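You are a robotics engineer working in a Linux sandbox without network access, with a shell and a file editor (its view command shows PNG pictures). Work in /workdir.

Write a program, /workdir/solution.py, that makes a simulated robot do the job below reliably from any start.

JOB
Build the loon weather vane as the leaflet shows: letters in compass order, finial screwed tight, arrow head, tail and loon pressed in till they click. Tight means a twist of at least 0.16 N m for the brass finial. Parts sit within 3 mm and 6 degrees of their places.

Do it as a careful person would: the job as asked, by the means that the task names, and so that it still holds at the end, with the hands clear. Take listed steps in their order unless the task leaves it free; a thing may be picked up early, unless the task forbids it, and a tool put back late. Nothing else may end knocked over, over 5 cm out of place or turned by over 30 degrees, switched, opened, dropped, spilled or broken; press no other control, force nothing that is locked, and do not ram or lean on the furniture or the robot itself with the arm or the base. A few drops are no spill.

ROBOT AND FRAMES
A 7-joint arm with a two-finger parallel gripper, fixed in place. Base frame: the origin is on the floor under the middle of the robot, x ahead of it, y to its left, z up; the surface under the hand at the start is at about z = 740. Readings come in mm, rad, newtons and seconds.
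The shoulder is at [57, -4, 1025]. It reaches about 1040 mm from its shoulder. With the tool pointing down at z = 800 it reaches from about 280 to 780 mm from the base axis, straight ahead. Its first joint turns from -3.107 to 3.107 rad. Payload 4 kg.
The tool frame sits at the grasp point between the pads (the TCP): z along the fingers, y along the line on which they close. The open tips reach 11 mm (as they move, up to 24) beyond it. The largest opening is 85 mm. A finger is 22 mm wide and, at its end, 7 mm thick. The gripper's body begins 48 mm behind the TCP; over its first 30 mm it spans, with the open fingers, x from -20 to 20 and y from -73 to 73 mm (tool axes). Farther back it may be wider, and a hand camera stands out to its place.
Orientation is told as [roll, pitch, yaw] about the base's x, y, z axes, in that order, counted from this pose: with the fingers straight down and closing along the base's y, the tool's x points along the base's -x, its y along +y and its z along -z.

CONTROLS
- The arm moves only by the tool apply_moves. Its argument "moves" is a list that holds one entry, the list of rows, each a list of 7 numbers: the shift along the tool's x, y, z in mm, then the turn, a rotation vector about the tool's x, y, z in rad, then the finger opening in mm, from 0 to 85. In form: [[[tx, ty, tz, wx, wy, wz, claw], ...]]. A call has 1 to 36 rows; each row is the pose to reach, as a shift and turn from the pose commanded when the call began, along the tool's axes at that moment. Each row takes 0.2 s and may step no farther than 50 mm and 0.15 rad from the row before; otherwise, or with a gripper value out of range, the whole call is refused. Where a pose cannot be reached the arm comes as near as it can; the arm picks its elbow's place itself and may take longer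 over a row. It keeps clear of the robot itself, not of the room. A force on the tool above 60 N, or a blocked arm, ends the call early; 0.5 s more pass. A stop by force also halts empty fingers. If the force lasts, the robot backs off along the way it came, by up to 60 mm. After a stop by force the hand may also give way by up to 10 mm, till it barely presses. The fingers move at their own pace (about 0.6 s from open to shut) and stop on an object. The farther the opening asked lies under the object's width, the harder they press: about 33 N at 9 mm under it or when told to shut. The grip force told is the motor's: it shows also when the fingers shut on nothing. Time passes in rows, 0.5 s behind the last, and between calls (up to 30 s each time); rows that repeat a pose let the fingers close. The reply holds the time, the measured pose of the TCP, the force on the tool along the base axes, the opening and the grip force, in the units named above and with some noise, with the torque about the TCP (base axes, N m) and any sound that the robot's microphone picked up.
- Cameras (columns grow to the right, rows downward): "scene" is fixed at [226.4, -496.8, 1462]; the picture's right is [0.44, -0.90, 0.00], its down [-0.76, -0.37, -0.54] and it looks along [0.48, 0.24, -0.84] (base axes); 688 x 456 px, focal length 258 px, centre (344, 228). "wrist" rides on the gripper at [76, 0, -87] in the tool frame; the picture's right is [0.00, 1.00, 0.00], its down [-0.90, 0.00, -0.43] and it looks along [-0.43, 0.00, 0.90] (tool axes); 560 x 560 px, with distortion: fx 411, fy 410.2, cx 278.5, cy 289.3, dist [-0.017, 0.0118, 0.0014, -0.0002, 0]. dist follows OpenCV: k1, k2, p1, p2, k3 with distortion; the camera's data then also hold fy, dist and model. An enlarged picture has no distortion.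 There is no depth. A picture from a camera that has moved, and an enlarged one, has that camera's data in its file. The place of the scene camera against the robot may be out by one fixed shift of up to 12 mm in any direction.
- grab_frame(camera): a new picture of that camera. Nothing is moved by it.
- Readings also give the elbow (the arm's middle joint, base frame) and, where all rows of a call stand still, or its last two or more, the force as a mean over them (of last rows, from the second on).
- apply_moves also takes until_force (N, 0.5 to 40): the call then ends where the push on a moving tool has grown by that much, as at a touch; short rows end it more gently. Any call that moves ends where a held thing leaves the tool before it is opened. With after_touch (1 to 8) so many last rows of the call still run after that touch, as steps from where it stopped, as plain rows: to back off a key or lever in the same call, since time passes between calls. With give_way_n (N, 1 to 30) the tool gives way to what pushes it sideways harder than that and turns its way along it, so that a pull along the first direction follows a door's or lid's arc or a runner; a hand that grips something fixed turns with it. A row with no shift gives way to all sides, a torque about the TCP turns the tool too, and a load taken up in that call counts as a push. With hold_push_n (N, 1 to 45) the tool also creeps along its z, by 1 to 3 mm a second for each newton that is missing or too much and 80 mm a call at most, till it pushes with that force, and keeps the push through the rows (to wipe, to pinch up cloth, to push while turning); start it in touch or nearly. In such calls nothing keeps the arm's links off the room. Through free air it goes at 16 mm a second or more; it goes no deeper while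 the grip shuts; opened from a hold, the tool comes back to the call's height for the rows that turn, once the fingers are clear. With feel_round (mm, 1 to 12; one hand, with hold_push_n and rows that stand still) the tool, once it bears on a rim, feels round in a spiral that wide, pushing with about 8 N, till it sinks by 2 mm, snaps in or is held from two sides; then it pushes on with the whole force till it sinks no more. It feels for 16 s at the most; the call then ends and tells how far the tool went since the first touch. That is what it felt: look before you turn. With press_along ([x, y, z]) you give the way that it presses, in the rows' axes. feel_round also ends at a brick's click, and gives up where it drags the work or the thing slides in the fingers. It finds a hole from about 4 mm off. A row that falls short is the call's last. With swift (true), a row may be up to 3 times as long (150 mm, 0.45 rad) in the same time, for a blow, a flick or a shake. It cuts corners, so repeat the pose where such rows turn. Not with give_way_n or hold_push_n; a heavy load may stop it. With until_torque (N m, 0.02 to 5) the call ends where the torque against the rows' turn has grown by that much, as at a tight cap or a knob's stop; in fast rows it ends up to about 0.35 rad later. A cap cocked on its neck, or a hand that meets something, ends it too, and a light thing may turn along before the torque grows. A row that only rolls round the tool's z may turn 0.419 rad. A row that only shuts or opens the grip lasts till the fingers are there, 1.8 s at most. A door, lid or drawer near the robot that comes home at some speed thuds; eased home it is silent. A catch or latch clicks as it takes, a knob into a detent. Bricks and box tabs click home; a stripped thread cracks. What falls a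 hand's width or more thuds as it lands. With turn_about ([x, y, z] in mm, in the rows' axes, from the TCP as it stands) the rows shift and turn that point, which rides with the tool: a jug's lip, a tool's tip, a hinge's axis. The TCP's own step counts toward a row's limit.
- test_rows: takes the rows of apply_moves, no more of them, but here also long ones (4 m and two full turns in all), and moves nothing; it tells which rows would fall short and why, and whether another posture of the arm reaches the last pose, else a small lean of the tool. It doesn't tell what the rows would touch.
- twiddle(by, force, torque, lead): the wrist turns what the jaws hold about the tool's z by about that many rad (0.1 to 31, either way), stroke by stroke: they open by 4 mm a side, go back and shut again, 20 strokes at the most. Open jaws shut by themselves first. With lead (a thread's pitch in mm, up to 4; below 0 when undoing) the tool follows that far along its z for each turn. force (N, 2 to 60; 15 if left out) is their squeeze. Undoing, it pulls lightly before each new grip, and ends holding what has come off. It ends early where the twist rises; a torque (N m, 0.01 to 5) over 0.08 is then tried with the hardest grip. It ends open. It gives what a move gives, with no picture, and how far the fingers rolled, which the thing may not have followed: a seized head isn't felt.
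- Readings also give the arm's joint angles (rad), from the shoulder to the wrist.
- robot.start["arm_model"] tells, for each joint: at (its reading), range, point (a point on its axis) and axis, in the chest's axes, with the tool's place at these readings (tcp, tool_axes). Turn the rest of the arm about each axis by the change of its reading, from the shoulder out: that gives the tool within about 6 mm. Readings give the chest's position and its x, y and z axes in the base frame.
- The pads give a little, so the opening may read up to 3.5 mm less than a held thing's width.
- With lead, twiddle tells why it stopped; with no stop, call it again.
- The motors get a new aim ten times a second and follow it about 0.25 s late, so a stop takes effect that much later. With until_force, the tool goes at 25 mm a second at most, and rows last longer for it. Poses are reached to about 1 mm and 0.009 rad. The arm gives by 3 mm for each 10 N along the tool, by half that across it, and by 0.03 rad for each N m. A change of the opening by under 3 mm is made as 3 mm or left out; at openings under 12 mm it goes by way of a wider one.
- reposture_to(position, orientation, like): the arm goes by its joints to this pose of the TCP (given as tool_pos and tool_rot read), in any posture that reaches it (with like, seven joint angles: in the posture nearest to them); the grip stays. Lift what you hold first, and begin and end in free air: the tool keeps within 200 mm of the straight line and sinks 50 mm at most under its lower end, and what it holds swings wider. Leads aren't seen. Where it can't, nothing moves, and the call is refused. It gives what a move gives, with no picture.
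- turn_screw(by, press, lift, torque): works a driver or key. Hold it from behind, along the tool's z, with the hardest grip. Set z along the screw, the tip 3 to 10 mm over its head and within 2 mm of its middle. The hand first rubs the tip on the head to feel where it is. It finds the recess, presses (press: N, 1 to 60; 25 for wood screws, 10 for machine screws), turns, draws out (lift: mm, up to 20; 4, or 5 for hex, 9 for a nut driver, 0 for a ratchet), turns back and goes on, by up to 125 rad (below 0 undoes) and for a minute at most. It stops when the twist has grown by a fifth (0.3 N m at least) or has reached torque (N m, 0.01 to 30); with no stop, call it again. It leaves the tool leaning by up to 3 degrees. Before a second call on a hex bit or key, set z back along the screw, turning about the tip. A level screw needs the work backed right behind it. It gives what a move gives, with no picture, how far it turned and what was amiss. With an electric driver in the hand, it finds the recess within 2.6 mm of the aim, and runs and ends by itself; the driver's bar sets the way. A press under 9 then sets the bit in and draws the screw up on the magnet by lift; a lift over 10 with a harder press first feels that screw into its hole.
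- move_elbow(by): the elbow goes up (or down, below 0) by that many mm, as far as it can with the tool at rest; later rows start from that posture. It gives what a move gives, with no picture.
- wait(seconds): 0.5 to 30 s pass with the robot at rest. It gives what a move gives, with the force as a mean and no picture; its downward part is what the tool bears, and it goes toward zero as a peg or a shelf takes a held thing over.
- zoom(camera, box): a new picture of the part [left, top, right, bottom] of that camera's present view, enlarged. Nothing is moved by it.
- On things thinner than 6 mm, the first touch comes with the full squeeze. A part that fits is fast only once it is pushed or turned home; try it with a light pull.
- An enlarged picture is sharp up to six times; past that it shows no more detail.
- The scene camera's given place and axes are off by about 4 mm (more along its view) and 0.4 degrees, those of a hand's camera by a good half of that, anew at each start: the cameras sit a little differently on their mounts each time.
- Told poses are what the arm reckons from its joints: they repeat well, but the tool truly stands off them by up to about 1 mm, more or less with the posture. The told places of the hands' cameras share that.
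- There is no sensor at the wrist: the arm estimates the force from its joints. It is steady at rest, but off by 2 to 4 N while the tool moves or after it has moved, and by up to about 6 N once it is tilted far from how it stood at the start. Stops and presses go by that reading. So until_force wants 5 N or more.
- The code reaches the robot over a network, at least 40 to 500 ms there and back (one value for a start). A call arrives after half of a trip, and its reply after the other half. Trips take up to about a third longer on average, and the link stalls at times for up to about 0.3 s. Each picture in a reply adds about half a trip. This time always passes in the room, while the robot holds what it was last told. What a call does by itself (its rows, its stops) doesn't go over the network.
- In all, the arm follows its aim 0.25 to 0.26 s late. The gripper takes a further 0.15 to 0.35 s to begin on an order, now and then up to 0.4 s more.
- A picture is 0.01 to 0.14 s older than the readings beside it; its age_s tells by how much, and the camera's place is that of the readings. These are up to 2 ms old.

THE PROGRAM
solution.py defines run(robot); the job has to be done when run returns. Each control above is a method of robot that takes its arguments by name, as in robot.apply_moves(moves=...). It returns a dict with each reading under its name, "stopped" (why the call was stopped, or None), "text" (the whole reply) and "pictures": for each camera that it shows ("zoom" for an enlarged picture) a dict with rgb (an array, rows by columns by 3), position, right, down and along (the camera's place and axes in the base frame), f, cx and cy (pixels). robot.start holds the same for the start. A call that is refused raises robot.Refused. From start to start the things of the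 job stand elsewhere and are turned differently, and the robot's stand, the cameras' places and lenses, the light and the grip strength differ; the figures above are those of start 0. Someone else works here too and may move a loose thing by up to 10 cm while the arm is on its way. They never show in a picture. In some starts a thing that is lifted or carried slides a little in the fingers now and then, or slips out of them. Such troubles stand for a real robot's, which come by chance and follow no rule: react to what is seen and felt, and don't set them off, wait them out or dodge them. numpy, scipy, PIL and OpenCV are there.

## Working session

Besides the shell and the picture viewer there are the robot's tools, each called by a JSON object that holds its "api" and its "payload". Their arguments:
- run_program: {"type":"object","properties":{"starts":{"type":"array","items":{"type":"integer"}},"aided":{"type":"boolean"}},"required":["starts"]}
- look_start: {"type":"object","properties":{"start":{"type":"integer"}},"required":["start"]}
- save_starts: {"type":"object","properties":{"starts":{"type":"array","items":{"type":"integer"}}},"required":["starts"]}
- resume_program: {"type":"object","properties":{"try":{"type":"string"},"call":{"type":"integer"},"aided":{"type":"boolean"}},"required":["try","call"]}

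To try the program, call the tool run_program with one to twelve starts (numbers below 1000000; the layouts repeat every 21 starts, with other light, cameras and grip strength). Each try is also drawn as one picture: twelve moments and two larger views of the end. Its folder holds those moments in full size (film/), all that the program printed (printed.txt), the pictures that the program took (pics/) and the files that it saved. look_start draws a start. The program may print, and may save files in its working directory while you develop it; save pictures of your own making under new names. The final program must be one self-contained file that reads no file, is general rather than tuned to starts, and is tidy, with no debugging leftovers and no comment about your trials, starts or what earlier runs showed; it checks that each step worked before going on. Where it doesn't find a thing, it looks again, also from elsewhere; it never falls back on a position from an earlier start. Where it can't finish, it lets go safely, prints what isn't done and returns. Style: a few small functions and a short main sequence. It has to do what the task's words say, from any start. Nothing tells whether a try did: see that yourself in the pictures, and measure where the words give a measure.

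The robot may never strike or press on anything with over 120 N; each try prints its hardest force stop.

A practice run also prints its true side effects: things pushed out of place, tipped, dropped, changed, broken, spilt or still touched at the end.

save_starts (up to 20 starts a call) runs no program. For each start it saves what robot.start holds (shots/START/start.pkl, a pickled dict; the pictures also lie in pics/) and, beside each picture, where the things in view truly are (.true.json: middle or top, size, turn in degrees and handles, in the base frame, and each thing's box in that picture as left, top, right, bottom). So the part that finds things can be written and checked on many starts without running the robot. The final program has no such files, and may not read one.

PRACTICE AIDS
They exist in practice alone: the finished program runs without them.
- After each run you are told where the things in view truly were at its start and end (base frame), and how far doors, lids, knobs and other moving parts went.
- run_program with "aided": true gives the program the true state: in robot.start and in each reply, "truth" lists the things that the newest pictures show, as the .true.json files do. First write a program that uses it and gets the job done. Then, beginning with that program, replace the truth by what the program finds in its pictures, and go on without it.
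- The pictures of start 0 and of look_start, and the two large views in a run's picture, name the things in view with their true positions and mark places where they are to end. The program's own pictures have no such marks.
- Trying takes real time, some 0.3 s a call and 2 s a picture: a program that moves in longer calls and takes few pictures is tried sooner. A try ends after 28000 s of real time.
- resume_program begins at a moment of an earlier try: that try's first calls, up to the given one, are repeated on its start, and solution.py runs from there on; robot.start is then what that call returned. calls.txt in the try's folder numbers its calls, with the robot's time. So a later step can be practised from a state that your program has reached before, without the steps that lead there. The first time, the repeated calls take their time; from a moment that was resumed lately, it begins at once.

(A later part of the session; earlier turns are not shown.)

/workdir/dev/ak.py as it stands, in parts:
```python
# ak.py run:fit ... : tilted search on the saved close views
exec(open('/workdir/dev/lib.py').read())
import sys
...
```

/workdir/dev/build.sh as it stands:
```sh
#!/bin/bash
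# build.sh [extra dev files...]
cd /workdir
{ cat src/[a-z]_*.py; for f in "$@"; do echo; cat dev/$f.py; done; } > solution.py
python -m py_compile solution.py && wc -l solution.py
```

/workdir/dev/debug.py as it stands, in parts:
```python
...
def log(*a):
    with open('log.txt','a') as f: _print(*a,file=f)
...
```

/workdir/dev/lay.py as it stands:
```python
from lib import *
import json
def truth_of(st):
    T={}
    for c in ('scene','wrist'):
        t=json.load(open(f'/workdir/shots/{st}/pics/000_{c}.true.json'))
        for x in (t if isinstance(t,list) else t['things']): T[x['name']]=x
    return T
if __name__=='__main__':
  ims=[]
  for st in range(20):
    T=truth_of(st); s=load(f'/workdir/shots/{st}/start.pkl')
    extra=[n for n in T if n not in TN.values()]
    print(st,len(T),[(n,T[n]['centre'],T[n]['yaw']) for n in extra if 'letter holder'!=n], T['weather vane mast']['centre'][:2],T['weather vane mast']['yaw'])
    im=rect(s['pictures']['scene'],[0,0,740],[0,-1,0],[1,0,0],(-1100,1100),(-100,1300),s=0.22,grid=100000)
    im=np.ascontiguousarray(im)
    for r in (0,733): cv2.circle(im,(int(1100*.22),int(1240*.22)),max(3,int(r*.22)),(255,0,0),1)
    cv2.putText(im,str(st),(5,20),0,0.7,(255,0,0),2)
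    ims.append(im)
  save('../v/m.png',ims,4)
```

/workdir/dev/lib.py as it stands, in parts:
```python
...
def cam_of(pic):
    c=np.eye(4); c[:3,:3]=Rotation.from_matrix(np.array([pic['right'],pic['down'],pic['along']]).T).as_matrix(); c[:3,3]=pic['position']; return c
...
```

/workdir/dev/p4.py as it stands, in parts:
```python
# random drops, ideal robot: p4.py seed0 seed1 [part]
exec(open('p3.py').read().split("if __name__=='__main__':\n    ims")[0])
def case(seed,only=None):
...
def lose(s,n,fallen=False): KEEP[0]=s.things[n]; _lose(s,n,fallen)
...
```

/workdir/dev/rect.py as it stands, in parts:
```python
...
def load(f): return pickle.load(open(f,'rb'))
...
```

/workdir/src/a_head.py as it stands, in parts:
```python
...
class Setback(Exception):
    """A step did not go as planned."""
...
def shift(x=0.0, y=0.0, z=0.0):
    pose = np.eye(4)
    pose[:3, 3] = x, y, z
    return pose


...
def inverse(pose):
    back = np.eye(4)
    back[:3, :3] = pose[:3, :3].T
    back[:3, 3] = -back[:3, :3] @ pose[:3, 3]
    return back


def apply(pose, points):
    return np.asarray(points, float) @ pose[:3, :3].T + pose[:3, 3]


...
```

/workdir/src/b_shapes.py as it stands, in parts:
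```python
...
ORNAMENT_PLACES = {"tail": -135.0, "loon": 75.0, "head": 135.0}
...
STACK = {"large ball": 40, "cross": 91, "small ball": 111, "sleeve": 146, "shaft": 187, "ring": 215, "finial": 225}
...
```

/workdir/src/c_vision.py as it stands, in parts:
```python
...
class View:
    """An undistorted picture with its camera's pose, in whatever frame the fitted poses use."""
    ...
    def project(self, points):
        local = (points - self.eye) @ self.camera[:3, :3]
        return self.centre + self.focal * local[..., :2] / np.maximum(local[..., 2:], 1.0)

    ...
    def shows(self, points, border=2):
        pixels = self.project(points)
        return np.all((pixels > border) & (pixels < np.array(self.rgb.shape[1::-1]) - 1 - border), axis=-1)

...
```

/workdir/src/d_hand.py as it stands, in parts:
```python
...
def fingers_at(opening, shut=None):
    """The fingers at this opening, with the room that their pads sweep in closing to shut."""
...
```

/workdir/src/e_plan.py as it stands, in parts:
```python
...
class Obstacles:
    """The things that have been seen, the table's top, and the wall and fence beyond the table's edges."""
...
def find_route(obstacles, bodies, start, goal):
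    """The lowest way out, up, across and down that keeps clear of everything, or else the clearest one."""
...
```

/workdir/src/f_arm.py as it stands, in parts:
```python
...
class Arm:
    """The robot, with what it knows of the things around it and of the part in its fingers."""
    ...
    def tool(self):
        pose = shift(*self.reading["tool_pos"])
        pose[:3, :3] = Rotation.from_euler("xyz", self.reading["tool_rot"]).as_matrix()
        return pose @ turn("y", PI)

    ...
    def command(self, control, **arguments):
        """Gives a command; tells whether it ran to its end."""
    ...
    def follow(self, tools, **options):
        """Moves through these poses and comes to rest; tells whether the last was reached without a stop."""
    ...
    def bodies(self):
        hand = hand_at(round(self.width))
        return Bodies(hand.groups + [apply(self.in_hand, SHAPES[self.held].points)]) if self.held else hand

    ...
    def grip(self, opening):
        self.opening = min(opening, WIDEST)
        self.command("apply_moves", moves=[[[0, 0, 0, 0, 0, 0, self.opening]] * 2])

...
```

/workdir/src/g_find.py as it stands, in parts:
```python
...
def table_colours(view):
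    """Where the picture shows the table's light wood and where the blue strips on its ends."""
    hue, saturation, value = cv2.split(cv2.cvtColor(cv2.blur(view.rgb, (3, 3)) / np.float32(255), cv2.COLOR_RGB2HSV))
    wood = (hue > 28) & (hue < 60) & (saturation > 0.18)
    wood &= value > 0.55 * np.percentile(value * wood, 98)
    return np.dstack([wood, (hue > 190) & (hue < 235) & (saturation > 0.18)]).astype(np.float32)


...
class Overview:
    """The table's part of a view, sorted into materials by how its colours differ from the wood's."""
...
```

```bash
cd /workdir; cat > dev/drops.py <<'EOF'
# practice drops in the first part of the carry
_travel=Arm.travel; _DR={}
def _travel2(arm,goal):
    if 'rng' not in _DR:
        r=_DR['rng']=np.random.default_rng(int(abs(np.sum(arm.mount[:3,3]))*1e4)%100000)
        _DR['todo']=set(globals().get('DROPS') or [*r.choice(list('NESW'),2,replace=False).tolist(),*r.choice(list(ORNAMENT_PLACES),2,replace=False).tolist(),*r.choice(list(STACK),2,replace=False).tolist()]); log('DROPS',_DR['todo'])
    if arm.held in _DR['todo']:
        name=arm.held; _DR['todo'].remove(name)
        route=find_route(Obstacles(arm.things,name),arm.bodies(),arm.tool,goal)
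        way=np.cumsum([np.linalg.norm(a[:3,3]-b[:3,3]) for a,b in zip([arm.tool]+route,route)]); k=int(np.searchsorted(way,_DR['rng'].uniform(0,380)))
        if k: arm.follow(route[:k])
        log('DROP',name,k,len(route),arm.tool[:3,3])
        arm.held=None; arm.grip(arm.width+14); arm.command('wait',seconds=1.0); arm.grip(0); arm.lose(name,fallen=True)
        raise Setback(f'the {name} slipped out of the fingers (practice)')
    _travel(arm,goal)
Arm.travel=_travel2
_seen=[]; _print2=print
def print(*a):
    _print2(*a); _seen.append(str(a))
    if len(_seen)>2 and len(set(_seen[-3:]))==1 and "can't find" in _seen[-1] or len(_seen)>4 and len(set(_seen[-5:]))==1: raise KeyboardInterrupt
EOF
cat >> dev/debug.py <<'EOF'
_drag_out=drag_out
def drag_out(arm,name): log('DRAG',name); _drag_out(arm,name)
_tbf=take_by_faces
def take_by_faces(arm): log('REGRIP',arm.held); _tbf(arm)
EOF
dev/build.sh debug drops; cat dev/ev.sh
```

```text
2117 solution.py
#!/bin/bash
# ev.sh run : events only
grep -nE "^ *\* moved|!!!|GAP|=====|SLID|NOT|PICK|SETDOWN|DROP|FOUND|heard" /workdir/runs/$1/log.txt | sed -E 's/ q=\[[^]]*\]//; s/ T=\[[^]]*\]//; s/ +/ /g; s/\[ /[/g; s/\.0([], ])/\1/g' | cut -c1-${W:-150}
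```

{"api": "run_program", "payload": {"starts": [22,26,27,29,36,38], "aided": true}}

```text
start 22: the program ran to its end; ended at 2137 s after 858 calls; force stops 0; side effects: wv big was dropped, not set down; wv cross was dropped, not set down; wv loon was dropped, not set down; picture: runs/033_start22/film.png
truly, at the start (base frame, mm): weather vane mast middle [600.0, 229.0, 858.0], turned -78.0 degrees; large copper ball middle [752.0, 313.0, 765.0], turned 86.0 degrees; compass cross middle [680.0, 522.0, 750.0], turned -23.0 degrees; north letter middle [456.0, 409.0, 780.0], turned -93.0 degrees; east letter middle [463.0, 549.0, 780.0], turned -93.0 degrees; south letter middle [452.0, 339.0, 780.0], turned -93.0 degrees; west letter middle [459.0, 479.0, 781.0], turned -93.0 degrees; small copper ball middle [446.0, 131.0, 758.0], turned 43.0 degrees; long brass sleeve middle [490.0, 76.0, 761.0], turned -117.0 degrees; arrow shaft middle [739.0, -110.0, 754.0], turned -59.0 degrees; white bearing ring middle [453.0, -81.0, 744.0], turned 87.0 degrees; brass finial middle [494.0, 625.0, 754.0], turned -69.0 degrees; arrow head middle [600.0, -174.0, 777.0], turned -87.0 degrees; loon figure middle [593.0, -62.0, 804.0], turned -87.0 degrees; arrow tail middle [586.0, 52.0, 776.0], turned -87.0 degrees; letter holder middle [457.0, 444.0, 752.0], turned -93.0 degrees
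truly, at the end (base frame, mm): weather vane mast middle [600.0, 229.0, 858.0], turned -78.0 degrees; large copper ball middle [601.0, 230.0, 805.0], turned -90.0 degrees; compass cross middle [600.0, 230.0, 841.0], turned 102.0 degrees; north letter middle [620.0, 133.0, 866.0], turned -78.0 degrees; east letter middle [504.0, 210.0, 866.0], turned -168.0 degrees; south letter middle [581.0, 326.0, 866.0], turned -78.0 degrees; west letter middle [697.0, 250.0, 867.0], turned -168.0 degrees; small copper ball middle [601.0, 229.0, 869.0], turned 26.0 degrees; long brass sleeve middle [600.0, 230.0, 907.0], turned -180.0 degrees; arrow shaft middle [601.0, 230.0, 941.0], turned -168.0 degrees; white bearing ring middle [601.0, 230.0, 960.0], turned -73.0 degrees; brass finial middle [600.0, 229.0, 989.0], turned 77.0 degrees; arrow head middle [446.0, 198.0, 939.0], turned -168.0 degrees; loon figure middle [526.0, 214.0, 966.0], turned -168.0 degrees; arrow tail middle [760.0, 263.0, 938.0], turned -168.0 degrees
Setback: the large ball slipped out of the fingers
Setback: the cross slipped out of the fingers (practice)
Setback: the W slipped out of the fingers (practice)
Setback: the N slipped out of the fingers (practice)
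Setback: the ring slipped out of the fingers (practice)
Setback: the tail slipped out of the fingers (practice)
Setback: the loon slipped out of the fingers (practice)
The weather vane is built.

start 26: the program ran to its end; ended at 1605 s after 815 calls; force stops 0; side effects: wv east on the floor; picture: runs/033_start26/film.png
truly, at the start (base frame, mm): weather vane mast middle [642.0, -297.0, 858.0], turned 49.0 degrees; large copper ball middle [238.0, -382.0, 765.0], turned -23.0 degrees; compass cross middle [824.0, -65.0, 750.0], turned -93.0 degrees; north letter middle [643.0, 29.0, 780.0], turned -135.0 degrees; east letter middle [742.0, 128.0, 780.0], turned -135.0 degrees; south letter middle [594.0, -21.0, 780.0], turned -135.0 degrees; west letter middle [693.0, 78.0, 781.0], turned -135.0 degrees; small copper ball middle [559.0, -103.0, 758.0], turned -175.0 degrees; long brass sleeve middle [512.0, -562.0, 761.0], turned 6.0 degrees; arrow shaft middle [456.0, -519.0, 754.0], turned 49.0 degrees; white bearing ring middle [255.0, -558.0, 744.0], turned 40.0 degrees; brass finial middle [725.0, 212.0, 754.0], turned 117.0 degrees; arrow head middle [322.0, -504.0, 777.0], turned -120.0 degrees; loon figure middle [378.0, -407.0, 804.0], turned -120.0 degrees; arrow tail middle [435.0, -308.0, 776.0], turned -120.0 degrees; letter holder middle [668.0, 53.0, 752.0], turned -135.0 degrees
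truly, at the end (base frame, mm): weather vane mast middle [642.0, -297.0, 858.0], turned 49.0 degrees; large copper ball middle [643.0, -296.0, 805.0], turned -170.0 degrees; compass cross middle [642.0, -297.0, 842.0], turned -41.0 degrees; north letter middle [643.0, 28.0, 780.0], turned -135.0 degrees; south letter middle [567.0, -231.0, 861.0], turned -40.0 degrees; west letter middle [706.0, -220.0, 863.0], turned -131.0 degrees; small copper ball middle [559.0, -103.0, 758.0], turned -175.0 degrees; long brass sleeve middle [512.0, -562.0, 761.0], turned 6.0 degrees; arrow shaft middle [456.0, -519.0, 754.0], turned 49.0 degrees; white bearing ring middle [255.0, -558.0, 744.0], turned 40.0 degrees; brass finial middle [725.0, 212.0, 754.0], turned 117.0 degrees; arrow head middle [322.0, -504.0, 777.0], turned -120.0 degrees; loon figure middle [378.0, -407.0, 804.0], turned -120.0 degrees; arrow tail middle [435.0, -308.0, 776.0], turned -120.0 degrees
Setback: the cross isn't where it was
Setback: the cross slipped out of the fingers (practice)
Setback: the cross slipped out of the fingers
Setback: the S slipped out of the fingers
Setback: the E slipped out of the fingers (practice)
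Setback: can't find the E
Setback: can't find the E
Setback: can't find the E

start 27: the program ran to its end; ended at 4321 s after 2166 calls; force stops 0; side effects: none; picture: runs/033_start27/film.png
truly, at the start (base frame, mm): weather vane mast middle [657.0, -330.0, 858.0], turned -131.0 degrees; large copper ball middle [532.0, -253.0, 765.0], turned 62.0 degrees; compass cross middle [888.0, -147.0, 750.0], turned 65.0 degrees; north letter middle [631.0, -111.0, 780.0], turned -125.0 degrees; east letter middle [712.0, 4.0, 780.0], turned -125.0 degrees; south letter middle [591.0, -168.0, 780.0], turned -125.0 degrees; west letter middle [672.0, -54.0, 781.0], turned -125.0 degrees; small copper ball middle [680.0, -536.0, 758.0], turned -130.0 degrees; long brass sleeve middle [527.0, -401.0, 761.0], turned 22.0 degrees; arrow shaft middle [257.0, -599.0, 754.0], turned -136.0 degrees; white bearing ring middle [304.0, -440.0, 744.0], turned -15.0 degrees; brass finial middle [868.0, 95.0, 754.0], turned -85.0 degrees; arrow head middle [340.0, -603.0, 777.0], turned -157.0 degrees; loon figure middle [443.0, -560.0, 804.0], turned -157.0 degrees; arrow tail middle [548.0, -515.0, 776.0], turned -157.0 degrees; ornament holder middle [449.0, -557.0, 763.0], turned -157.0 degrees
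truly, at the end (base frame, mm): weather vane mast middle [618.0, -326.0, 858.0], turned -150.0 degrees; large copper ball middle [618.0, -326.0, 805.0], turned 51.0 degrees; compass cross middle [618.0, -326.0, 841.0], turned 120.0 degrees; east letter middle [533.0, -376.0, 866.0], turned -150.0 degrees; south letter middle [568.0, -242.0, 866.0], turned -58.0 degrees; small copper ball middle [618.0, -327.0, 869.0], turned 73.0 degrees; long brass sleeve middle [618.0, -326.0, 907.0], turned -56.0 degrees; arrow shaft middle [618.0, -327.0, 941.0], turned -150.0 degrees; brass finial middle [618.0, -326.0, 989.0], turned 169.0 degrees; arrow head middle [480.0, -404.0, 939.0], turned -151.0 degrees; loon figure middle [552.0, -364.0, 966.0], turned -150.0 degrees; arrow tail middle [760.0, -246.0, 938.0], turned -150.0 degrees; letter holder middle [650.0, -85.0, 752.0], turned -125.0 degrees
Setback: can't bring the large ball to its place as it is held
Setback: can't bring the large ball to its place as it is held
Setback: the cross slipped out of the fingers (practice)
Setback: the W slipped out of the fingers (practice)
Setback: the W slipped out of the fingers
Setback: the W slipped out of the fingers
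Setback: the E slipped out of the fingers (practice)
Setback: can't bring the E to its place as it is held
Setback: can't bring the E to its place as it is held
Setback: the small ball slipped out of the fingers (practice)
Setback: the head slipped out of the fingers (practice)
Setback: the head slipped out of the fingers
Setback: found no grasp for pressing the head home
Setback: missed the head
Setback: missed the head
Setback: missed the head
Setback: missed the head
Setback: the head slipped out of the fingers
Setback: missed the head
Setback: the arm stopped on its way
Setback: the mast isn't where it was
Setback: the head lies where no grasp leads on
Setback: the loon slipped out of the fingers (practice)
Setback: the S has come off
Setback: the W has come off
Setback: the W slipped out of the fingers
Setback: can't find the W
Setback: can't find the W
Setback: can't find the W

start 29: the program ran to its end; ended at 6232 s after 2813 calls; force stops 0; side effects: none; picture: runs/033_start29/film.png
truly, at the start (base frame, mm): weather vane mast middle [684.0, 129.0, 858.0], turned -90.0 degrees; large copper ball middle [526.0, 171.0, 765.0], turned -68.0 degrees; compass cross middle [729.0, 394.0, 750.0], turned -44.0 degrees; north letter middle [535.0, 375.0, 780.0], turned -90.0 degrees; east letter middle [535.0, 515.0, 780.0], turned -90.0 degrees; south letter middle [535.0, 305.0, 780.0], turned -90.0 degrees; west letter middle [535.0, 445.0, 781.0], turned -90.0 degrees; small copper ball middle [914.0, -179.0, 758.0], turned 114.0 degrees; long brass sleeve middle [550.0, 52.0, 761.0], turned -89.0 degrees; arrow shaft middle [774.0, -147.0, 754.0], turned 95.0 degrees; white bearing ring middle [549.0, 94.0, 744.0], turned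 -174.0 degrees; brass finial middle [470.0, 515.0, 754.0], turned -9.0 degrees; arrow head middle [538.0, -246.0, 777.0], turned -107.0 degrees; loon figure middle [570.0, -139.0, 804.0], turned -107.0 degrees; arrow tail middle [604.0, -30.0, 776.0], turned -107.0 degrees; ornament holder middle [572.0, -133.0, 763.0], turned -107.0 degrees
truly, at the end (base frame, mm): weather vane mast middle [684.0, 129.0, 858.0], turned -90.0 degrees; large copper ball middle [683.0, 129.0, 805.0], turned 112.0 degrees; compass cross middle [683.0, 129.0, 841.0], turned -1.0 degrees; north letter middle [684.0, 227.0, 866.0], turned 89.0 degrees; east letter middle [782.0, 128.0, 866.0], turned -1.0 degrees; south letter middle [682.0, 31.0, 866.0], turned 90.0 degrees; west letter middle [586.0, 130.0, 867.0], turned -1.0 degrees; small copper ball middle [684.0, 129.0, 869.0], turned -175.0 degrees; long brass sleeve middle [684.0, 130.0, 907.0], turned -157.0 degrees; arrow shaft middle [683.0, 130.0, 941.0], turned 0.0 degrees; white bearing ring middle [683.0, 130.0, 960.0], turned 16.0 degrees; brass finial middle [684.0, 129.0, 989.0], turned -170.0 degrees; arrow head middle [842.0, 128.0, 939.0], turned -1.0 degrees; loon figure middle [759.0, 129.0, 966.0], turned -1.0 degrees; arrow tail middle [520.0, 131.0, 938.0], turned 0.0 degrees; leaflet middle [1008.0, 179.0, 873.0], turned -94.0 degrees
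Setback: can't find the head and the loon
Setback: can't find the head and the loon
Setback: found no view of the loon
Setback: found no view of the loon
Setback: can't find the head
Setback: can't find the head
Setback: the W slipped out of the fingers (practice)
Setback: the S slipped out of the fingers (practice)
Setback: the small ball slipped out of the fingers (practice)
Setback: can't bring the small ball to its place as it is held
Setback: can't bring the small ball to its place as it is held
Setback: the sleeve doesn't go home
Setback: the ring slipped out of the fingers (practice)
Setback: missed the ring
Setback: the head lies where no grasp leads on
Setback: can't find the head
Setback: the tail slipped out of the fingers (practice)
Setback: found no grasp for the tail
Setback: found no grasp for the tail
Setback: the tail slipped out of the fingers
Setback: can't find the tail
Setback: the tail isn't where it was
Setback: the loon slipped out of the fingers (practice)
Setback: the loon slipped out of the fingers
The weather vane is built.

start 36: the program ran to its end; ended at 3035 s after 1475 calls; force stops 0; side effects: wv sleeve was dropped, not set down; wv loon was dropped, not set down; wv cross was dropped, not set down; wv tail was dropped, not set down; picture: runs/033_start36/film.png
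truly, at the start (base frame, mm): weather vane mast middle [632.0, 298.0, 858.0], turned 99.0 degrees; large copper ball middle [400.0, 191.0, 765.0], turned -172.0 degrees; compass cross middle [601.0, 591.0, 750.0], turned 169.0 degrees; north letter middle [422.0, 526.0, 780.0], turned -89.0 degrees; east letter middle [420.0, 666.0, 780.0], turned -89.0 degrees; south letter middle [423.0, 456.0, 780.0], turned -89.0 degrees; west letter middle [421.0, 596.0, 781.0], turned -89.0 degrees; small copper ball middle [480.0, 323.0, 758.0], turned 132.0 degrees; long brass sleeve middle [408.0, 248.0, 761.0], turned 7.0 degrees; arrow shaft middle [679.0, 9.0, 754.0], turned 165.0 degrees; white bearing ring middle [544.0, -125.0, 744.0], turned -134.0 degrees; brass finial middle [419.0, 802.0, 754.0], turned 5.0 degrees; arrow head middle [473.0, -45.0, 777.0], turned -93.0 degrees; loon figure middle [480.0, 67.0, 804.0], turned -93.0 degrees; arrow tail middle [486.0, 181.0, 776.0], turned -93.0 degrees
truly, at the end (base frame, mm): weather vane mast middle [632.0, 298.0, 858.0], turned 99.0 degrees; large copper ball middle [633.0, 299.0, 805.0], turned -132.0 degrees; compass cross middle [632.0, 298.0, 841.0], turned -171.0 degrees; north letter middle [729.0, 312.0, 866.0], turned 9.0 degrees; east letter middle [647.0, 202.0, 866.0], turned -81.0 degrees; south letter middle [535.0, 284.0, 866.0], turned 9.0 degrees; west letter middle [617.0, 395.0, 867.0], turned -81.0 degrees; small copper ball middle [633.0, 298.0, 869.0], turned -43.0 degrees; long brass sleeve middle [633.0, 298.0, 907.0], turned 107.0 degrees; arrow shaft middle [632.0, 299.0, 941.0], turned -80.0 degrees; white bearing ring middle [632.0, 299.0, 960.0], turned -50.0 degrees; brass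 finial middle [632.0, 298.0, 989.0], turned 70.0 degrees; arrow head middle [659.0, 143.0, 939.0], turned -81.0 degrees; loon figure middle [645.0, 224.0, 966.0], turned -82.0 degrees; arrow tail middle [605.0, 460.0, 938.0], turned -80.0 degrees; ornament holder middle [480.0, 65.0, 763.0], turned -96.0 degrees
Setback: the cross slipped out of the fingers (practice)
Setback: the S slipped out of the fingers (practice)
Setback: the S isn't where it was
Setback: the S slipped out of the fingers
Setback: the E slipped out of the fingers (practice)
Setback: the sleeve slipped out of the fingers (practice)
Setback: the tail slipped out of the fingers (practice)
Setback: the loon slipped out of the fingers (practice)
Setback: can't see how the loon lies in the fingers
Setback: can't bring the loon to its place as it is held
Setback: can't set the loon down
Setback: the loon slipped out of the fingers
Setback: the loon slipped out of the fingers
Setback: missed the loon
Setback: can't see how the loon lies in the fingers
Setback: can't bring the loon to its place as it is held
The weather vane is built.

start 38: the program ran to its end; ended at 1582 s after 948 calls; force stops 0; side effects: wv finial on the floor; picture: runs/033_start38/film.png
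truly, at the start (base frame, mm): weather vane mast middle [562.0, 415.0, 858.0], turned 139.0 degrees; large copper ball middle [247.0, 427.0, 765.0], turned 76.0 degrees; compass cross middle [369.0, 575.0, 750.0], turned -130.0 degrees; north letter middle [108.0, 584.0, 780.0], turned -49.0 degrees; east letter middle [16.0, 689.0, 780.0], turned -49.0 degrees; south letter middle [154.0, 531.0, 780.0], turned -49.0 degrees; west letter middle [62.0, 636.0, 781.0], turned -49.0 degrees; small copper ball middle [314.0, 270.0, 758.0], turned 118.0 degrees; long brass sleeve middle [657.0, 125.0, 761.0], turned 106.0 degrees; arrow shaft middle [782.0, 246.0, 754.0], turned 153.0 degrees; white bearing ring middle [376.0, 293.0, 744.0], turned 130.0 degrees; brass finial middle [16.0, 506.0, 754.0], turned 22.0 degrees; arrow head middle [580.0, 220.0, 777.0], turned -40.0 degrees; loon figure middle [494.0, 292.0, 804.0], turned -40.0 degrees; arrow tail middle [407.0, 365.0, 776.0], turned -40.0 degrees; ornament holder middle [490.0, 296.0, 763.0], turned -40.0 degrees
truly, at the end (base frame, mm): weather vane mast middle [562.0, 415.0, 858.0], turned 139.0 degrees; large copper ball middle [562.0, 414.0, 805.0], turned -160.0 degrees; compass cross middle [562.0, 415.0, 841.0], turned -131.0 degrees; north letter middle [498.0, 342.0, 866.0], turned -131.0 degrees; east letter middle [489.0, 480.0, 866.0], turned 139.0 degrees; south letter middle [627.0, 489.0, 866.0], turned -131.0 degrees; west letter middle [636.0, 350.0, 867.0], turned 139.0 degrees; small copper ball middle [562.0, 415.0, 869.0], turned -74.0 degrees; long brass sleeve middle [563.0, 415.0, 907.0], turned -42.0 degrees; arrow shaft middle [562.0, 415.0, 941.0], turned 139.0 degrees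; white bearing ring middle [562.0, 415.0, 960.0], turned 59.0 degrees; brass finial middle [-474.0, 184.0, 14.0], turned 30.0 degrees; arrow head middle [580.0, 220.0, 777.0], turned -40.0 degrees; loon figure middle [494.0, 292.0, 804.0], turned -40.0 degrees; arrow tail middle [407.0, 365.0, 776.0], turned -40.0 degrees
Setback: the W slipped out of the fingers (practice)
Setback: the N slipped out of the fingers (practice)
Setback: the sleeve slipped out of the fingers (practice)
Setback: the finial slipped out of the fingers (practice)
Setback: can't find the finial
Setback: can't find the finial
Setback: can't find the finial
```

```bash
cd /workdir; W=210 dev/ev.sh 033_start29 | head -40; grep -n 'match head\|match loon\|match tail' runs/033_start29/log.txt | head -8 | cut -c1-220; grep -n 'fit0[0-2].* \(head\|loon\|tail\)' runs/033_start29/log.txt | head -12 | cut -c1-200
```

```text
2:===== stock cpu=3
4:DROPS {'ring', 'W', 'small ball', 'tail', 'S', 'loon'}
9:===== find_lost ['leaflet', 'mast', 'large ball', 'cross', 'W', 'S', 'E', 'N', 'small ball', 'sleeve', 'shaft', 'ring', 'finial', 'head', 'tail', 'loon'] fallen set() cpu=5
85: FOUND {'leaflet': [1008.1, 178.5, 873.1], 'mast': [684, 129.5, 858.5], 'large ball': [526.6, 171.2, 765.5], 'cross': [729.5, 394.6, 750], 'W': [534.9, 445.3, 780.8], 'S': [535.4, 305.4, 780.5], 'E': [535.6,
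89:===== find_lost ['head', 'loon'] fallen set() cpu=69
96: FOUND {} left ['head', 'loon']
99:===== find_lost ['head', 'loon'] fallen {'loon', 'head'} cpu=75
238: FOUND {} left ['head', 'loon']
241:===== find_lost ['head', 'loon'] fallen {'loon', 'head'} cpu=135
310: FOUND {} left ['head', 'loon']
313:===== find_lost ['head', 'loon'] fallen {'loon', 'head'} cpu=167
385: FOUND {} left ['head', 'loon']
390:===== find_lost ['head', 'loon'] fallen {'loon', 'head'} cpu=197
450: FOUND {} left ['head', 'loon']
451:!!! Setback: can't find the head and the loon
452:===== stock cpu=227
457:===== find_lost ['head', 'loon'] fallen {'loon', 'head'} cpu=229
538: FOUND {} left ['head', 'loon']
541:===== find_lost ['head', 'loon'] fallen {'loon', 'head'} cpu=268
693: FOUND {} left ['head', 'loon']
696:===== find_lost ['head', 'loon'] fallen {'loon', 'head'} cpu=356
780: FOUND {} left ['head', 'loon']
783:===== find_lost ['head', 'loon'] fallen {'loon', 'head'} cpu=407
956: FOUND {} left ['head', 'loon']
961:===== find_lost ['head', 'loon'] fallen {'loon', 'head'} cpu=496
1022: FOUND {} left ['head', 'loon']
1023:!!! Setback: can't find the head and the loon
1024:===== stock cpu=535
1029:===== find_lost ['head', 'loon'] fallen {'loon', 'head'} cpu=537
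1034:!!! Setback: found no view of the loon
1035:===== stock cpu=558
1040:===== find_lost ['head', 'loon'] fallen {'loon', 'head'} cpu=561
1104:!!! Setback: found no view of the loon
1105:===== stock cpu=598
1110:===== find_lost ['head', 'loon'] fallen {'loon', 'head'} cpu=600
1281: FOUND {} left ['head', 'loon']
1284:===== find_lost ['head', 'loon'] fallen {'loon', 'head'} cpu=677
1424: FOUND {'loon': [570.5, -139.1, 804.5]} left ['head']
1427:===== find_lost ['head'] fallen {'loon', 'head'} cpu=744
1502: FOUND {} left ['head']
23:  match head [(0.24, [600.0, -35.0, 777.0], 81), (0.21, [607.0, -27.0, 777.0], -104), (0.19, [514.0, 431.0, 777.0], -89)]
24:  match tail [(0.42, [604.0, -30.0, 776.0], -107), (0.21, [604.0, -30.0, 776.0], 68), (0.2, [515.0, 405.0, 776.0], 89)]
25:  match loon [(0.18, [689.0, 388.0, 804.0], -55), (0.16, [676.0, 400.0, 804.0], -54), (0.14, [576.0, -121.0, 805.0], 78)]
29:  match head [(0.19, [514.0, 374.0, 777.0], -89), (0.18, [514.0, 378.0, 777.0], 93), (0.18, [524.0, 485.0, 777.0], 91)]
30:  match loon [(0.14, [576.0, -121.0, 805.0], 78), (0.13, [575.0, -125.0, 805.0], -109), (0.08, [1102.0, 574.0, 804.0], 18)]
90:  match head [(0.17, [539.0, -220.0, 777.0], 81), (0.12, [546.0, -162.0, 777.0], -104), (0.12, [594.0, -36.0, 777.0], 89)]
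91:  match loon [(0.08, [1114.0, -163.0, 804.0], 162), (0.08, [1120.0, -163.0, 805.0], -13)]
92:  match loon [(0.08, [1114.0, -163.0, 804.0], 162), (0.08, [1120.0, -163.0, 805.0], -13)]
32:  fit002 loon q=0.21 d=[ 5.87 -5.98 -0.  ] w=[ 0.    0.   -4.75] at=[ 582.96 -116.52  804.5 ] yaw=72.8 true=[570.0, -139.0, 804.0] -107.0 0
33:  fit003 loon q=0.17 d=[-0.17  0.75 -0.  ] w=[ 0.    0.   -3.42] at=[ 576.61 -120.97  804.5 ] yaw=-105.9 true=[570.0, -139.0, 804.0] -107.0 0
39:  fit006 tail q=0.64 d=[-0.74 -0.08  0.  ] w=[ 0.   -0.    1.24] at=[603.89 -29.66 776.  ] yaw=-105.5 true=[604.0, -30.0, 776.0] -107.0 0
40:  fit007 tail q=0.12 d=[-6.11  7.99 -0.  ] w=[-0.   -0.   -1.91] at=[594.35 -33.95 776.  ] yaw=71.4 true=[604.0, -30.0, 776.0] -107.0 0
```

```bash
cd /workdir; W=190 dev/ev.sh 033_start27 | head -24; cat dev/fm.py
```

```text
2:===== stock cpu=3
4:DROPS {'E', 'cross', 'small ball', 'loon', 'W', 'head'}
9:===== find_lost ['leaflet', 'mast', 'large ball', 'cross', 'W', 'S', 'E', 'N', 'small ball', 'sleeve', 'shaft', 'ring', 'finial', 'head', 'tail', 'loon'] fallen set() cpu=4
80: FOUND {'leaflet': [809.9, -644.8, 873.1], 'mast': [656.9, -329.5, 858.5], 'large ball': [532.3, -253.1, 765.5], 'cross': [888.4, -146.6, 750], 'W': [671.5, -53.3, 780.8], 'S': [591.1, -1
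81:===== large ball cpu=101
82:PICK large ball cost=0.33 at=[-7.99 0. 30.11] w=53 lean=60
100: SLID d=[-1.55 0. 0.91] w=[3.52 6.49 -2.86] belief=[-2.51 0.23 9.9 ]
105: SLID d=[-1.24 -0. 0.84] w=[-0.26 7.74 0.29] belief=[-4.01 0.21 11.1 ]
122: SLID d=[0.86 0.01 -0.86] w=[2.04 2.88 -2.76] belief=[-3.17 0.43 10.45]
123: GAP 30.7
129:!!! Setback: can't bring the large ball to its place as it is held
130:===== stock cpu=109
133:===== large ball cpu=137
134:!!! Setback: can't bring the large ball to its place as it is held
135:SETDOWN large ball [411.89 -341.18 740. ] True
141: SLID d=[-0.15 -0.01 0.15] w=[-0.15 1.92 0.16] belief=[-3.37 0.41 10.7 ]
148: GAP 0.9
150: * moved large ball [410, -342, 767] 38 6 -> [406, -345, 765] 36 0
153:===== stock cpu=139
155:===== large ball cpu=162
156:PICK large ball cost=0.32 at=[-7.32 0. 31.11] w=53 lean=53
185: GAP 0.1
189:===== cross cpu=164
190:PICK cross cost=1.63 at=[56.5 -0. 26.71] w=10 lean=30
# fm.py run:fit ...  -> /tmp/m.png
import cv2,glob,sys,numpy as np
T=[]
for a in sys.argv[1:]:
    r,n=a.split(':'); im=cv2.imread(glob.glob(f'/workdir/runs/{r}/f{int(n):03d}_*.jpg')[0])
    for k in range(im.shape[1]//560):
        t=cv2.resize(im[:,560*k:560*k+560],(360,360),interpolation=cv2.INTER_AREA); cv2.putText(t,a[-9:],(4,14),0,.45,(0,0,255),1); T.append(t)
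T+=[T[0]*0]*(-len(T)%3 if len(T)>3 else 0); cv2.imwrite('/tmp/m.png',np.concatenate([np.concatenate(T[i:i+3],1) for i in range(0,len(T),3)]))
```

```bash
cd /workdir; cat dev/sv.py | head -40; ls runs/033_start29/pics | head -12; ls runs/033_start29/pics | wc -l; sed -n 3,31p runs/033_start29/log.txt | cut -c1-200; cat runs/033_start29/pics/$(ls runs/033_start29/pics | grep zoom.json | head -1); df -h /workdir | tail -1; ls -la --time-style=full-iso runs/033_start*/log.txt
```

```text
from lay import *
def mosaic(v,k):
    T=[View(cv2.imdecode(t[0],1),np.eye(4),t[1],(t[2]-.5,t[3]-.5)) for t in v['tiles']]; n=int(len(T)**.5)
    # equalise exposure from the seams
    A=[np.r_[np.ones(n*n)]*.1]; b=[np.zeros(3)]
    L=[np.log(t.rgb.astype(np.float32)+1) for t in T]
    for i in range(n):
        for j in range(n):
            a=i*n+j
            if j+1<n: r=np.zeros(n*n); r[a]=1; r[a+1]=-1; A.append(r); b.append(np.median(L[a+1][:,0]-L[a][:,-1],0))
            if i+1<n: r=np.zeros(n*n); r[a]=1; r[a+n]=-1; A.append(r); b.append(np.median(L[a+n][0]-L[a][-1],0))
    g=np.exp(np.linalg.lstsq(np.array(A),np.array(b),rcond=None)[0])
    f=T[4].focal; c=T[4].centre+560; N=560*n
    u=np.stack(np.meshgrid(np.arange(N),np.arange(N)),-1); ray=(u-c)/f
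    im=np.zeros((N,N,3),np.float32); best=np.full((N,N),-1e9)
    for t,gg in zip(T,g):
        px=t.centre+t.focal*ray; m=np.minimum(px,559-px).min(-1); ok=m>best
        im[ok]=(sample(t.rgb,px)*gg)[ok]; best=np.maximum(best,m)
    return np.clip(im,0,255).astype(np.uint8),f,c
def survey_of(st,k=1):
    f=sorted(glob.glob(f'/workdir/runs/*_start{st}/survey.pkl'))[-1]; cache=f[:-4]+'_m.pk'
    if not os.path.exists(cache):
        d=pickle.load(open(f,'rb'))
        for v in d['views']: v['m']=mosaic(v,3); del v['tiles']
        pickle.dump(d,open(cache,'wb'))
    d=pickle.load(open(cache,'rb')); V=[]
    for v in d['views']:
        im,f_,c=v['m']; s=k/3
        if s!=1: im=cv2.resize(im,None,fx=s,fy=s,interpolation=cv2.INTER_AREA)
        w=View(im,v['camera'],f_*s,(c+.5)*s-.5); w.screens=apply(v['tool'],fingers_at(85).triangles); w.hand=[apply(v['tool'],g) for g in fingers_at(85).groups]; V.append(w)
    T=truth_of(st); T.update(d['truth'])
    return V,T,d
STARTS=sorted({int(f.split('start')[1].split('/')[0]) for f in glob.glob('/workdir/runs/*/survey.pkl')})
def tiles_of(st):
    f=sorted(glob.glob(f'/workdir/runs/*_start{st}/survey.pkl'))[-1]; d=pickle.load(open(f,'rb')); V=[]
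    for v in d['views']:
        for t in v['tiles']:
            w=View(cv2.imdecode(t[0],1),v['camera'],t[1],(t[2]-.5,t[3]-.5)); w.screens=apply(v['tool'],fingers_at(85).triangles); V.append(w)
    T=truth_of(st); T.update(d['truth'])
    return V,T,d
000_scene.json
000_scene.png
000_wrist.json
000_wrist.png
001_zoom.json
001_zoom.png
002_zoom.json
002_zoom.png
006_zoom.json
006_zoom.png
007_zoom.json
007_zoom.png
3312
#3 t=4 apply_m n=7  p=[ 437.5 -142.3 1160.2] F=[-0.8 -2.7 -1. ] T=[ 0.22  0.   -0.04] g=85.1/0.1 q=[ 0.04  0.23  0.55  1.26 -0.12  1.69 -2.66]   
DROPS {'ring', 'W', 'small ball', 'tail', 'S', 'loon'}
#4 t=9 apply_m n=24  p=[ 502.9 -228.2 1189.9] F=[ 0.3 -1.4  1. ] T=[ 0.16  0.25 -0.02] g=85.1/0.1 q=[-0.02 -0.11  0.4   1.8   0.13  0.64 -0.11]   
#13 t=13 apply_m n=9  p=[ 479.4  -13.9 1190.3] F=[ 0.5 -0.6  0. ] T=[ 0.07  0.29 -0.1 ] g=85.1/0.0 q=[ 0.16 -0.29  0.13  1.94  0.12  0.67 -0.11]   
#23 t=17 apply_m n=9  p=[ 496.3  198.7 1189.7] F=[ 1.3 -1.6  0.3] T=[0.24 0.26 0.19] g=85.1/0.1 q=[ 0.39 -0.14 -0.02  1.83 -0.02  0.63  0.02]   
#33 t=21 apply_m n=7  p=[ 440.3  354.8 1189.5] F=[ 1.2 -0.1 -0.8] T=[-0.02  0.1   0.12] g=85.1/0.1 q=[ 0.56 -0.1  -0.16  1.94 -0.1   0.31  0.11]   
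===== find_lost ['leaflet', 'mast', 'large ball', 'cross', 'W', 'S', 'E', 'N', 'small ball', 'sleeve', 'shaft', 'ring', 'finial', 'head', 'tail', 'loon'] fallen set() cpu=5
  match leaflet [(0.24, [1008.0, 178.0, 873.0], -94)]
  match mast [(0.44, [684.0, 130.0, 858.0], 0)]
  match large ball [(0.46, [527.0, 171.0, 766.0], 0), (0.1, [909.0, -168.0, 766.0], 1), (0.09, [524.0, 461.0, 765.0], 0)]
  match cross [(0.4, [729.0, 395.0, 750.0], 46)]
  match W [(0.23, [535.0, 445.0, 781.0], 89), (0.23, [535.0, 445.0, 781.0], -91), (0.21, [536.0, 306.0, 781.0], -90)]
  match S [(0.35, [536.0, 306.0, 780.0], -90), (0.32, [536.0, 306.0, 781.0], 90), (0.28, [535.0, 516.0, 780.0], -93)]
  match E [(0.34, [536.0, 306.0, 781.0], -90), (0.33, [536.0, 306.0, 781.0], 91), (0.32, [535.0, 515.0, 781.0], -92)]
  match N [(0.29, [536.0, 306.0, 780.0], -90), (0.28, [536.0, 306.0, 780.0], 89), (0.25, [535.0, 515.0, 780.0], -93)]
  match small ball [(0.61, [914.0, -180.0, 758.0], 0), (0.13, [528.0, 462.0, 758.0], 0), (0.12, [529.0, 393.0, 758.0], -1)]
  match sleeve [(0.3, [550.0, 52.0, 761.0], 0), (0.11, [468.0, 510.0, 760.0], -3), (0.1, [540.0, 520.0, 761.0], -1)]
  match shaft [(0.31, [774.0, -148.0, 754.0], 95), (0.3, [774.0, -148.0, 754.0], 95), (0.27, [774.0, -148.0, 754.0], -85)]
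  match ring [(0.42, [549.0, 94.0, 744.0], 0), (0.09, [680.0, 100.0, 745.0], -2), (0.05, [687.0, -468.0, 744.0], 0)]
  match finial [(0.26, [470.0, 515.0, 754.0], 81), (0.17, [466.0, 516.0, 754.0], -100), (0.11, [542.0, 527.0, 754.0], 177)]
  match head [(0.24, [600.0, -35.0, 777.0], 81), (0.21, [607.0, -27.0, 777.0], -104), (0.19, [514.0, 431.0, 777.0], -89)]
  match tail [(0.42, [604.0, -30.0, 776.0], -107), (0.21, [604.0, -30.0, 776.0], 68), (0.2, [515.0, 405.0, 776.0], 89)]
  match loon [(0.18, [689.0, 388.0, 804.0], -55), (0.16, [676.0, 400.0, 804.0], -54), (0.14, [576.0, -121.0, 805.0], 78)]
  match W [(0.23, [535.0, 445.0, 781.0], 89), (0.23, [535.0, 445.0, 781.0], -91), (0.11, [536.0, 382.0, 781.0], -92)]
  match N [(0.2, [535.0, 375.0, 781.0], -91), (0.17, [535.0, 375.0, 781.0], 89), (0.16, [535.0, 451.0, 780.0], 87)]
  match finial [(0.26, [470.0, 515.0, 754.0], 81), (0.17, [466.0, 516.0, 754.0], -100)]
  match head [(0.19, [514.0, 374.0, 777.0], -89), (0.18, [514.0, 378.0, 777.0], 93), (0.18, [524.0, 485.0, 777.0], 91)]
  match loon [(0.14, [576.0, -121.0, 805.0], 78), (0.13, [575.0, -125.0, 805.0], -109), (0.08, [1102.0, 574.0, 804.0], 18)]
#41 t=59 apply_m n=30  p=[ 463.1 -156.5  922.6] F=[-0.3 -1.4  1.3] T=[ 0.19  0.27 -0.09] g=85.1/0.1 q=[-0.26  0.32  0.52  2.12 -0.97  0.75 -1.31]   
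{"position": [362.7, -141.7, 1165.7], "right": [-0.0004, 1.0, 0.0001], "down": [0.9028, 0.0004, 0.43], "along": [0.43, 0.0002, -0.9028], "f": 1081.0, "cx": 736.1, "cy": -14.7, "age_s": 0.02}/dev/vda        252G   24G   58G  29% /
-rw-r--r-- 1 agent agent 141907 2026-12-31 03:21:40.427858781 +0000 runs/033_start22/log.txt
-rw-r--r-- 1 agent agent 116417 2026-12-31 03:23:52.629273650 +0000 runs/033_start26/log.txt
-rw-r--r-- 1 agent agent 439285 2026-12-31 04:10:15.114491124 +0000 runs/033_start27/log.txt
-rw-r--r-- 1 agent agent 757230 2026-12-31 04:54:41.360204118 +0000 runs/033_start29/log.txt
-rw-r--r-- 1 agent agent 308624 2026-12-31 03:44:04.972394370 +0000 runs/033_start36/log.txt
-rw-r--r-- 1 agent agent 139299 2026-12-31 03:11:19.317440592 +0000 runs/033_start38/log.txt
```

```bash
cd /workdir/dev; export OMP_NUM_THREADS=1 OPENBLAS_NUM_THREADS=1; cat > tl.py <<'EOF'
# tiles of a run's survey
exec(open('/workdir/dev/lib.py').read())
import json,sys
def run_tiles(run,first=3,last=40):
    S=[pickle.load(open(f,'rb')) for f in sorted(glob.glob(f'/workdir/runs/{run}/state_*.pkl'),key=lambda f:int(f.split('state_')[1].split('_')[0]))[:2]]
    mount=S[0]['mount']; V=[]
    j0=json.load(open(f'/workdir/runs/{run}/pics/000_wrist.json'))
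    import re
    raw=shift(76,0,-87)
    st=cam_of(j0)
    for f in sorted(glob.glob(f'/workdir/runs/{run}/pics/*_zoom.json')):
        k=int(os.path.basename(f).split('_')[0])
        if len(os.path.basename(f))<=13 and first<=k<=last:
            j=json.load(open(f)); cam=cam_of(j)
            if j['f']>1300 or j['f']<1150: continue
            v=View(cv2.imread(f[:-4]+'png')[...,::-1].copy(),cam,j['f'],(j['cx']-.5,j['cy']-.5)); v.k=k
            v.screens=apply(cam@inverse(mount),fingers_at(85).triangles); V.append(v)
    return V,S[-1]['things']
if __name__=='__main__':
    V,th=run_tiles(sys.argv[1],3,int(sys.argv[2])); ims=[]
    for n,p in (('head',(538,-246,777)),('loon',(570,-139,804))):
        for v in V:
            if v.shows(np.array(p,float),-20):
                o=Overview(v,th['table']); m=np.dstack([o.materials['copper'],o.materials['iron'],np.maximum(o.materials['glare'],255-255*o.open)])
                im=v.rgb.copy(); cv2.circle(im,tuple(map(int,v.project(np.array(p,float)))),5,(0,255,0)); cv2.putText(im,f'{v.k} {n} wood={o.wood:.2f}',(5,25),0,.9,(255,0,0),2)
                ims.append(cv2.resize(np.concatenate([im,m]),(280,560),interpolation=cv2.INTER_AREA))
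    print(len(V),len(ims)); cv2.imwrite('/tmp/m.png',np.concatenate(ims[:6],1)[...,::-1])
EOF
python tl.py 033_start29 46
```

```text
33 6
```

View /tmp/m.png

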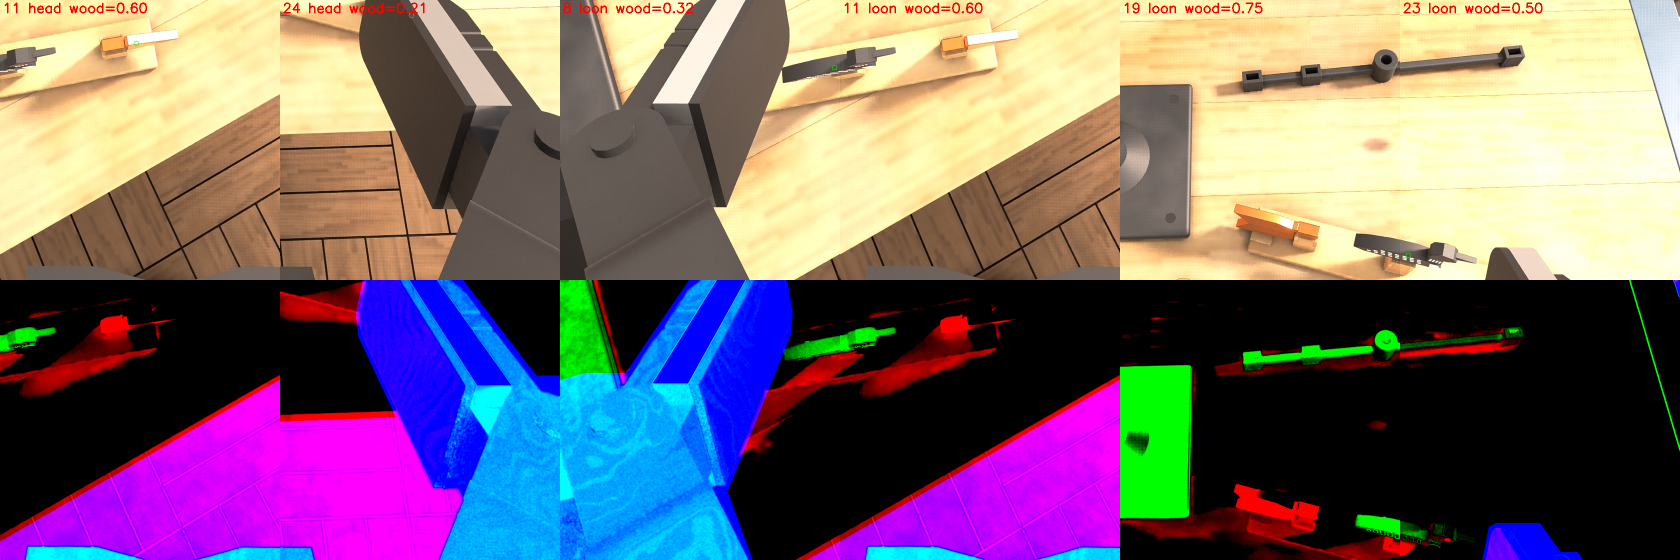

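{"api": "save_starts", "payload": {"starts": [105,106,107,108,109,110,111,112,113,114,115,116,117,118,119,120,121,122,123,124]}}

```text
shots/105: start.pkl, pics/000_scene.true.json, pics/000_wrist.true.json
shots/106: start.pkl, pics/000_scene.true.json, pics/000_wrist.true.json
shots/107: start.pkl, pics/000_scene.true.json, pics/000_wrist.true.json
shots/108: start.pkl, pics/000_scene.true.json, pics/000_wrist.true.json
shots/109: start.pkl, pics/000_scene.true.json, pics/000_wrist.true.json
shots/110: start.pkl, pics/000_scene.true.json, pics/000_wrist.true.json
shots/111: start.pkl, pics/000_scene.true.json, pics/000_wrist.true.json
shots/112: start.pkl, pics/000_scene.true.json, pics/000_wrist.true.json
shots/113: start.pkl, pics/000_scene.true.json, pics/000_wrist.true.json
shots/114: start.pkl, pics/000_scene.true.json, pics/000_wrist.true.json
shots/115: start.pkl, pics/000_scene.true.json, pics/000_wrist.true.json
shots/116: start.pkl, pics/000_scene.true.json, pics/000_wrist.true.json
shots/117: start.pkl, pics/000_scene.true.json, pics/000_wrist.true.json
shots/118: start.pkl, pics/000_scene.true.json, pics/000_wrist.true.json
shots/119: start.pkl, pics/000_scene.true.json, pics/000_wrist.true.json
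shots/120: start.pkl, pics/000_scene.true.json, pics/000_wrist.true.json
shots/121: start.pkl, pics/000_scene.true.json, pics/000_wrist.true.json
shots/122: start.pkl, pics/000_scene.true.json, pics/000_wrist.true.json
shots/123: start.pkl, pics/000_scene.true.json, pics/000_wrist.true.json
shots/124: start.pkl, pics/000_scene.true.json, pics/000_wrist.true.json
```

{"api": "save_starts", "payload": {"starts": [126,127,128,129,130,131,132,133,134,135,136,137,138,139,140,141,142,143,144,145]}}

```text
shots/126: start.pkl, pics/000_scene.true.json, pics/000_wrist.true.json
shots/127: start.pkl, pics/000_scene.true.json, pics/000_wrist.true.json
shots/128: start.pkl, pics/000_scene.true.json, pics/000_wrist.true.json
shots/129: start.pkl, pics/000_scene.true.json, pics/000_wrist.true.json
shots/130: start.pkl, pics/000_scene.true.json, pics/000_wrist.true.json
shots/131: start.pkl, pics/000_scene.true.json, pics/000_wrist.true.json
shots/132: start.pkl, pics/000_scene.true.json, pics/000_wrist.true.json
shots/133: start.pkl, pics/000_scene.true.json, pics/000_wrist.true.json
shots/134: start.pkl, pics/000_scene.true.json, pics/000_wrist.true.json
shots/135: start.pkl, pics/000_scene.true.json, pics/000_wrist.true.json
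shots/136: start.pkl, pics/000_scene.true.json, pics/000_wrist.true.json
shots/137: start.pkl, pics/000_scene.true.json, pics/000_wrist.true.json
shots/138: start.pkl, pics/000_scene.true.json, pics/000_wrist.true.json
shots/139: start.pkl, pics/000_scene.true.json, pics/000_wrist.true.json
shots/140: start.pkl, pics/000_scene.true.json, pics/000_wrist.true.json
shots/141: start.pkl, pics/000_scene.true.json, pics/000_wrist.true.json
shots/142: start.pkl, pics/000_scene.true.json, pics/000_wrist.true.json
shots/143: start.pkl, pics/000_scene.true.json, pics/000_wrist.true.json
shots/144: start.pkl, pics/000_scene.true.json, pics/000_wrist.true.json
shots/145: start.pkl, pics/000_scene.true.json, pics/000_wrist.true.json
```

```bash
cd /workdir/dev; export OMP_NUM_THREADS=1 OPENBLAS_NUM_THREADS=1; cat > lt.py <<'EOF'
exec(open('/workdir/dev/lib.py').read())
R=[]
F={int(f.split('/')[3]):f for f in glob.glob('/workdir/shots/*/pics/000_wrist.png')}
F.update({int(f.split('start')[1].split('/')[0]):f for f in glob.glob('/workdir/runs/033*/pics/000_wrist.png')})
for st,f in F.items():
    im=cv2.imread(f)[...,::-1].copy(); w=table_colours(View(im,np.eye(4),1,(0,0)))[...,0]>0
    p=im[w]; R.append((round(float((p.max(1)>251).mean()),2),st,round(float(w.mean()),2),np.median(p,0).astype(int).tolist(),im))
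R.sort(key=lambda r:(-r[0],-r[3][1]))
for r in R[:14]+R[-8:]: print(r[:4])
print(len(R)); C=sorted(R,key=lambda r:r[3][0]/r[3][2]); print([(r[1],r[3]) for r in C[:4]+C[-4:]])
T=[cv2.putText(cv2.resize(r[4],(200,200),interpolation=cv2.INTER_AREA),str(r[1]),(4,18),0,.6,(255,0,0),2) for r in R[:8]+R[-4:]+C[:2]+C[-2:]]
cv2.imwrite('/tmp/m.png',np.concatenate([np.concatenate(T[:8],1),np.concatenate(T[8:],1)])[...,::-1])
EOF
python lt.py
```

```text
(0.84, 29, 0.44, [255, 232, 163])
(0.51, 1, 0.32, [252, 208, 153])
(0.11, 131, 0.54, [225, 191, 144])
(0.09, 105, 0.61, [221, 190, 143])
(0.08, 139, 0.51, [210, 179, 131])
(0.03, 22, 0.58, [200, 158, 105])
(0.01, 5, 0.5, [203, 164, 112])
(0.0, 136, 0.55, [218, 202, 146])
(0.0, 137, 0.62, [226, 201, 156])
(0.0, 3, 0.67, [223, 200, 158])
(0.0, 0, 0.61, [231, 198, 143])
(0.0, 15, 0.34, [232, 192, 137])
(0.0, 111, 0.52, [218, 191, 142])
(0.0, 108, 0.42, [207, 190, 151])
(0.0, 128, 0.4, [182, 147, 107])
(0.0, 130, 0.53, [181, 147, 104])
(0.0, 12, 0.47, [179, 146, 98])
(0.0, 109, 0.59, [167, 143, 107])
(0.0, 126, 0.46, [179, 141, 91])
(0.0, 121, 0.57, [169, 141, 101])
(0.0, 113, 0.49, [167, 140, 101])
(0.0, 134, 0.42, [159, 129, 93])
66
[(108, [207, 190, 151]), (3, [223, 200, 158]), (140, [204, 186, 144]), (133, [202, 183, 142]), (22, [200, 158, 105]), (13, [184, 148, 96]), (126, [179, 141, 91]), (135, [208, 155, 99])]
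```

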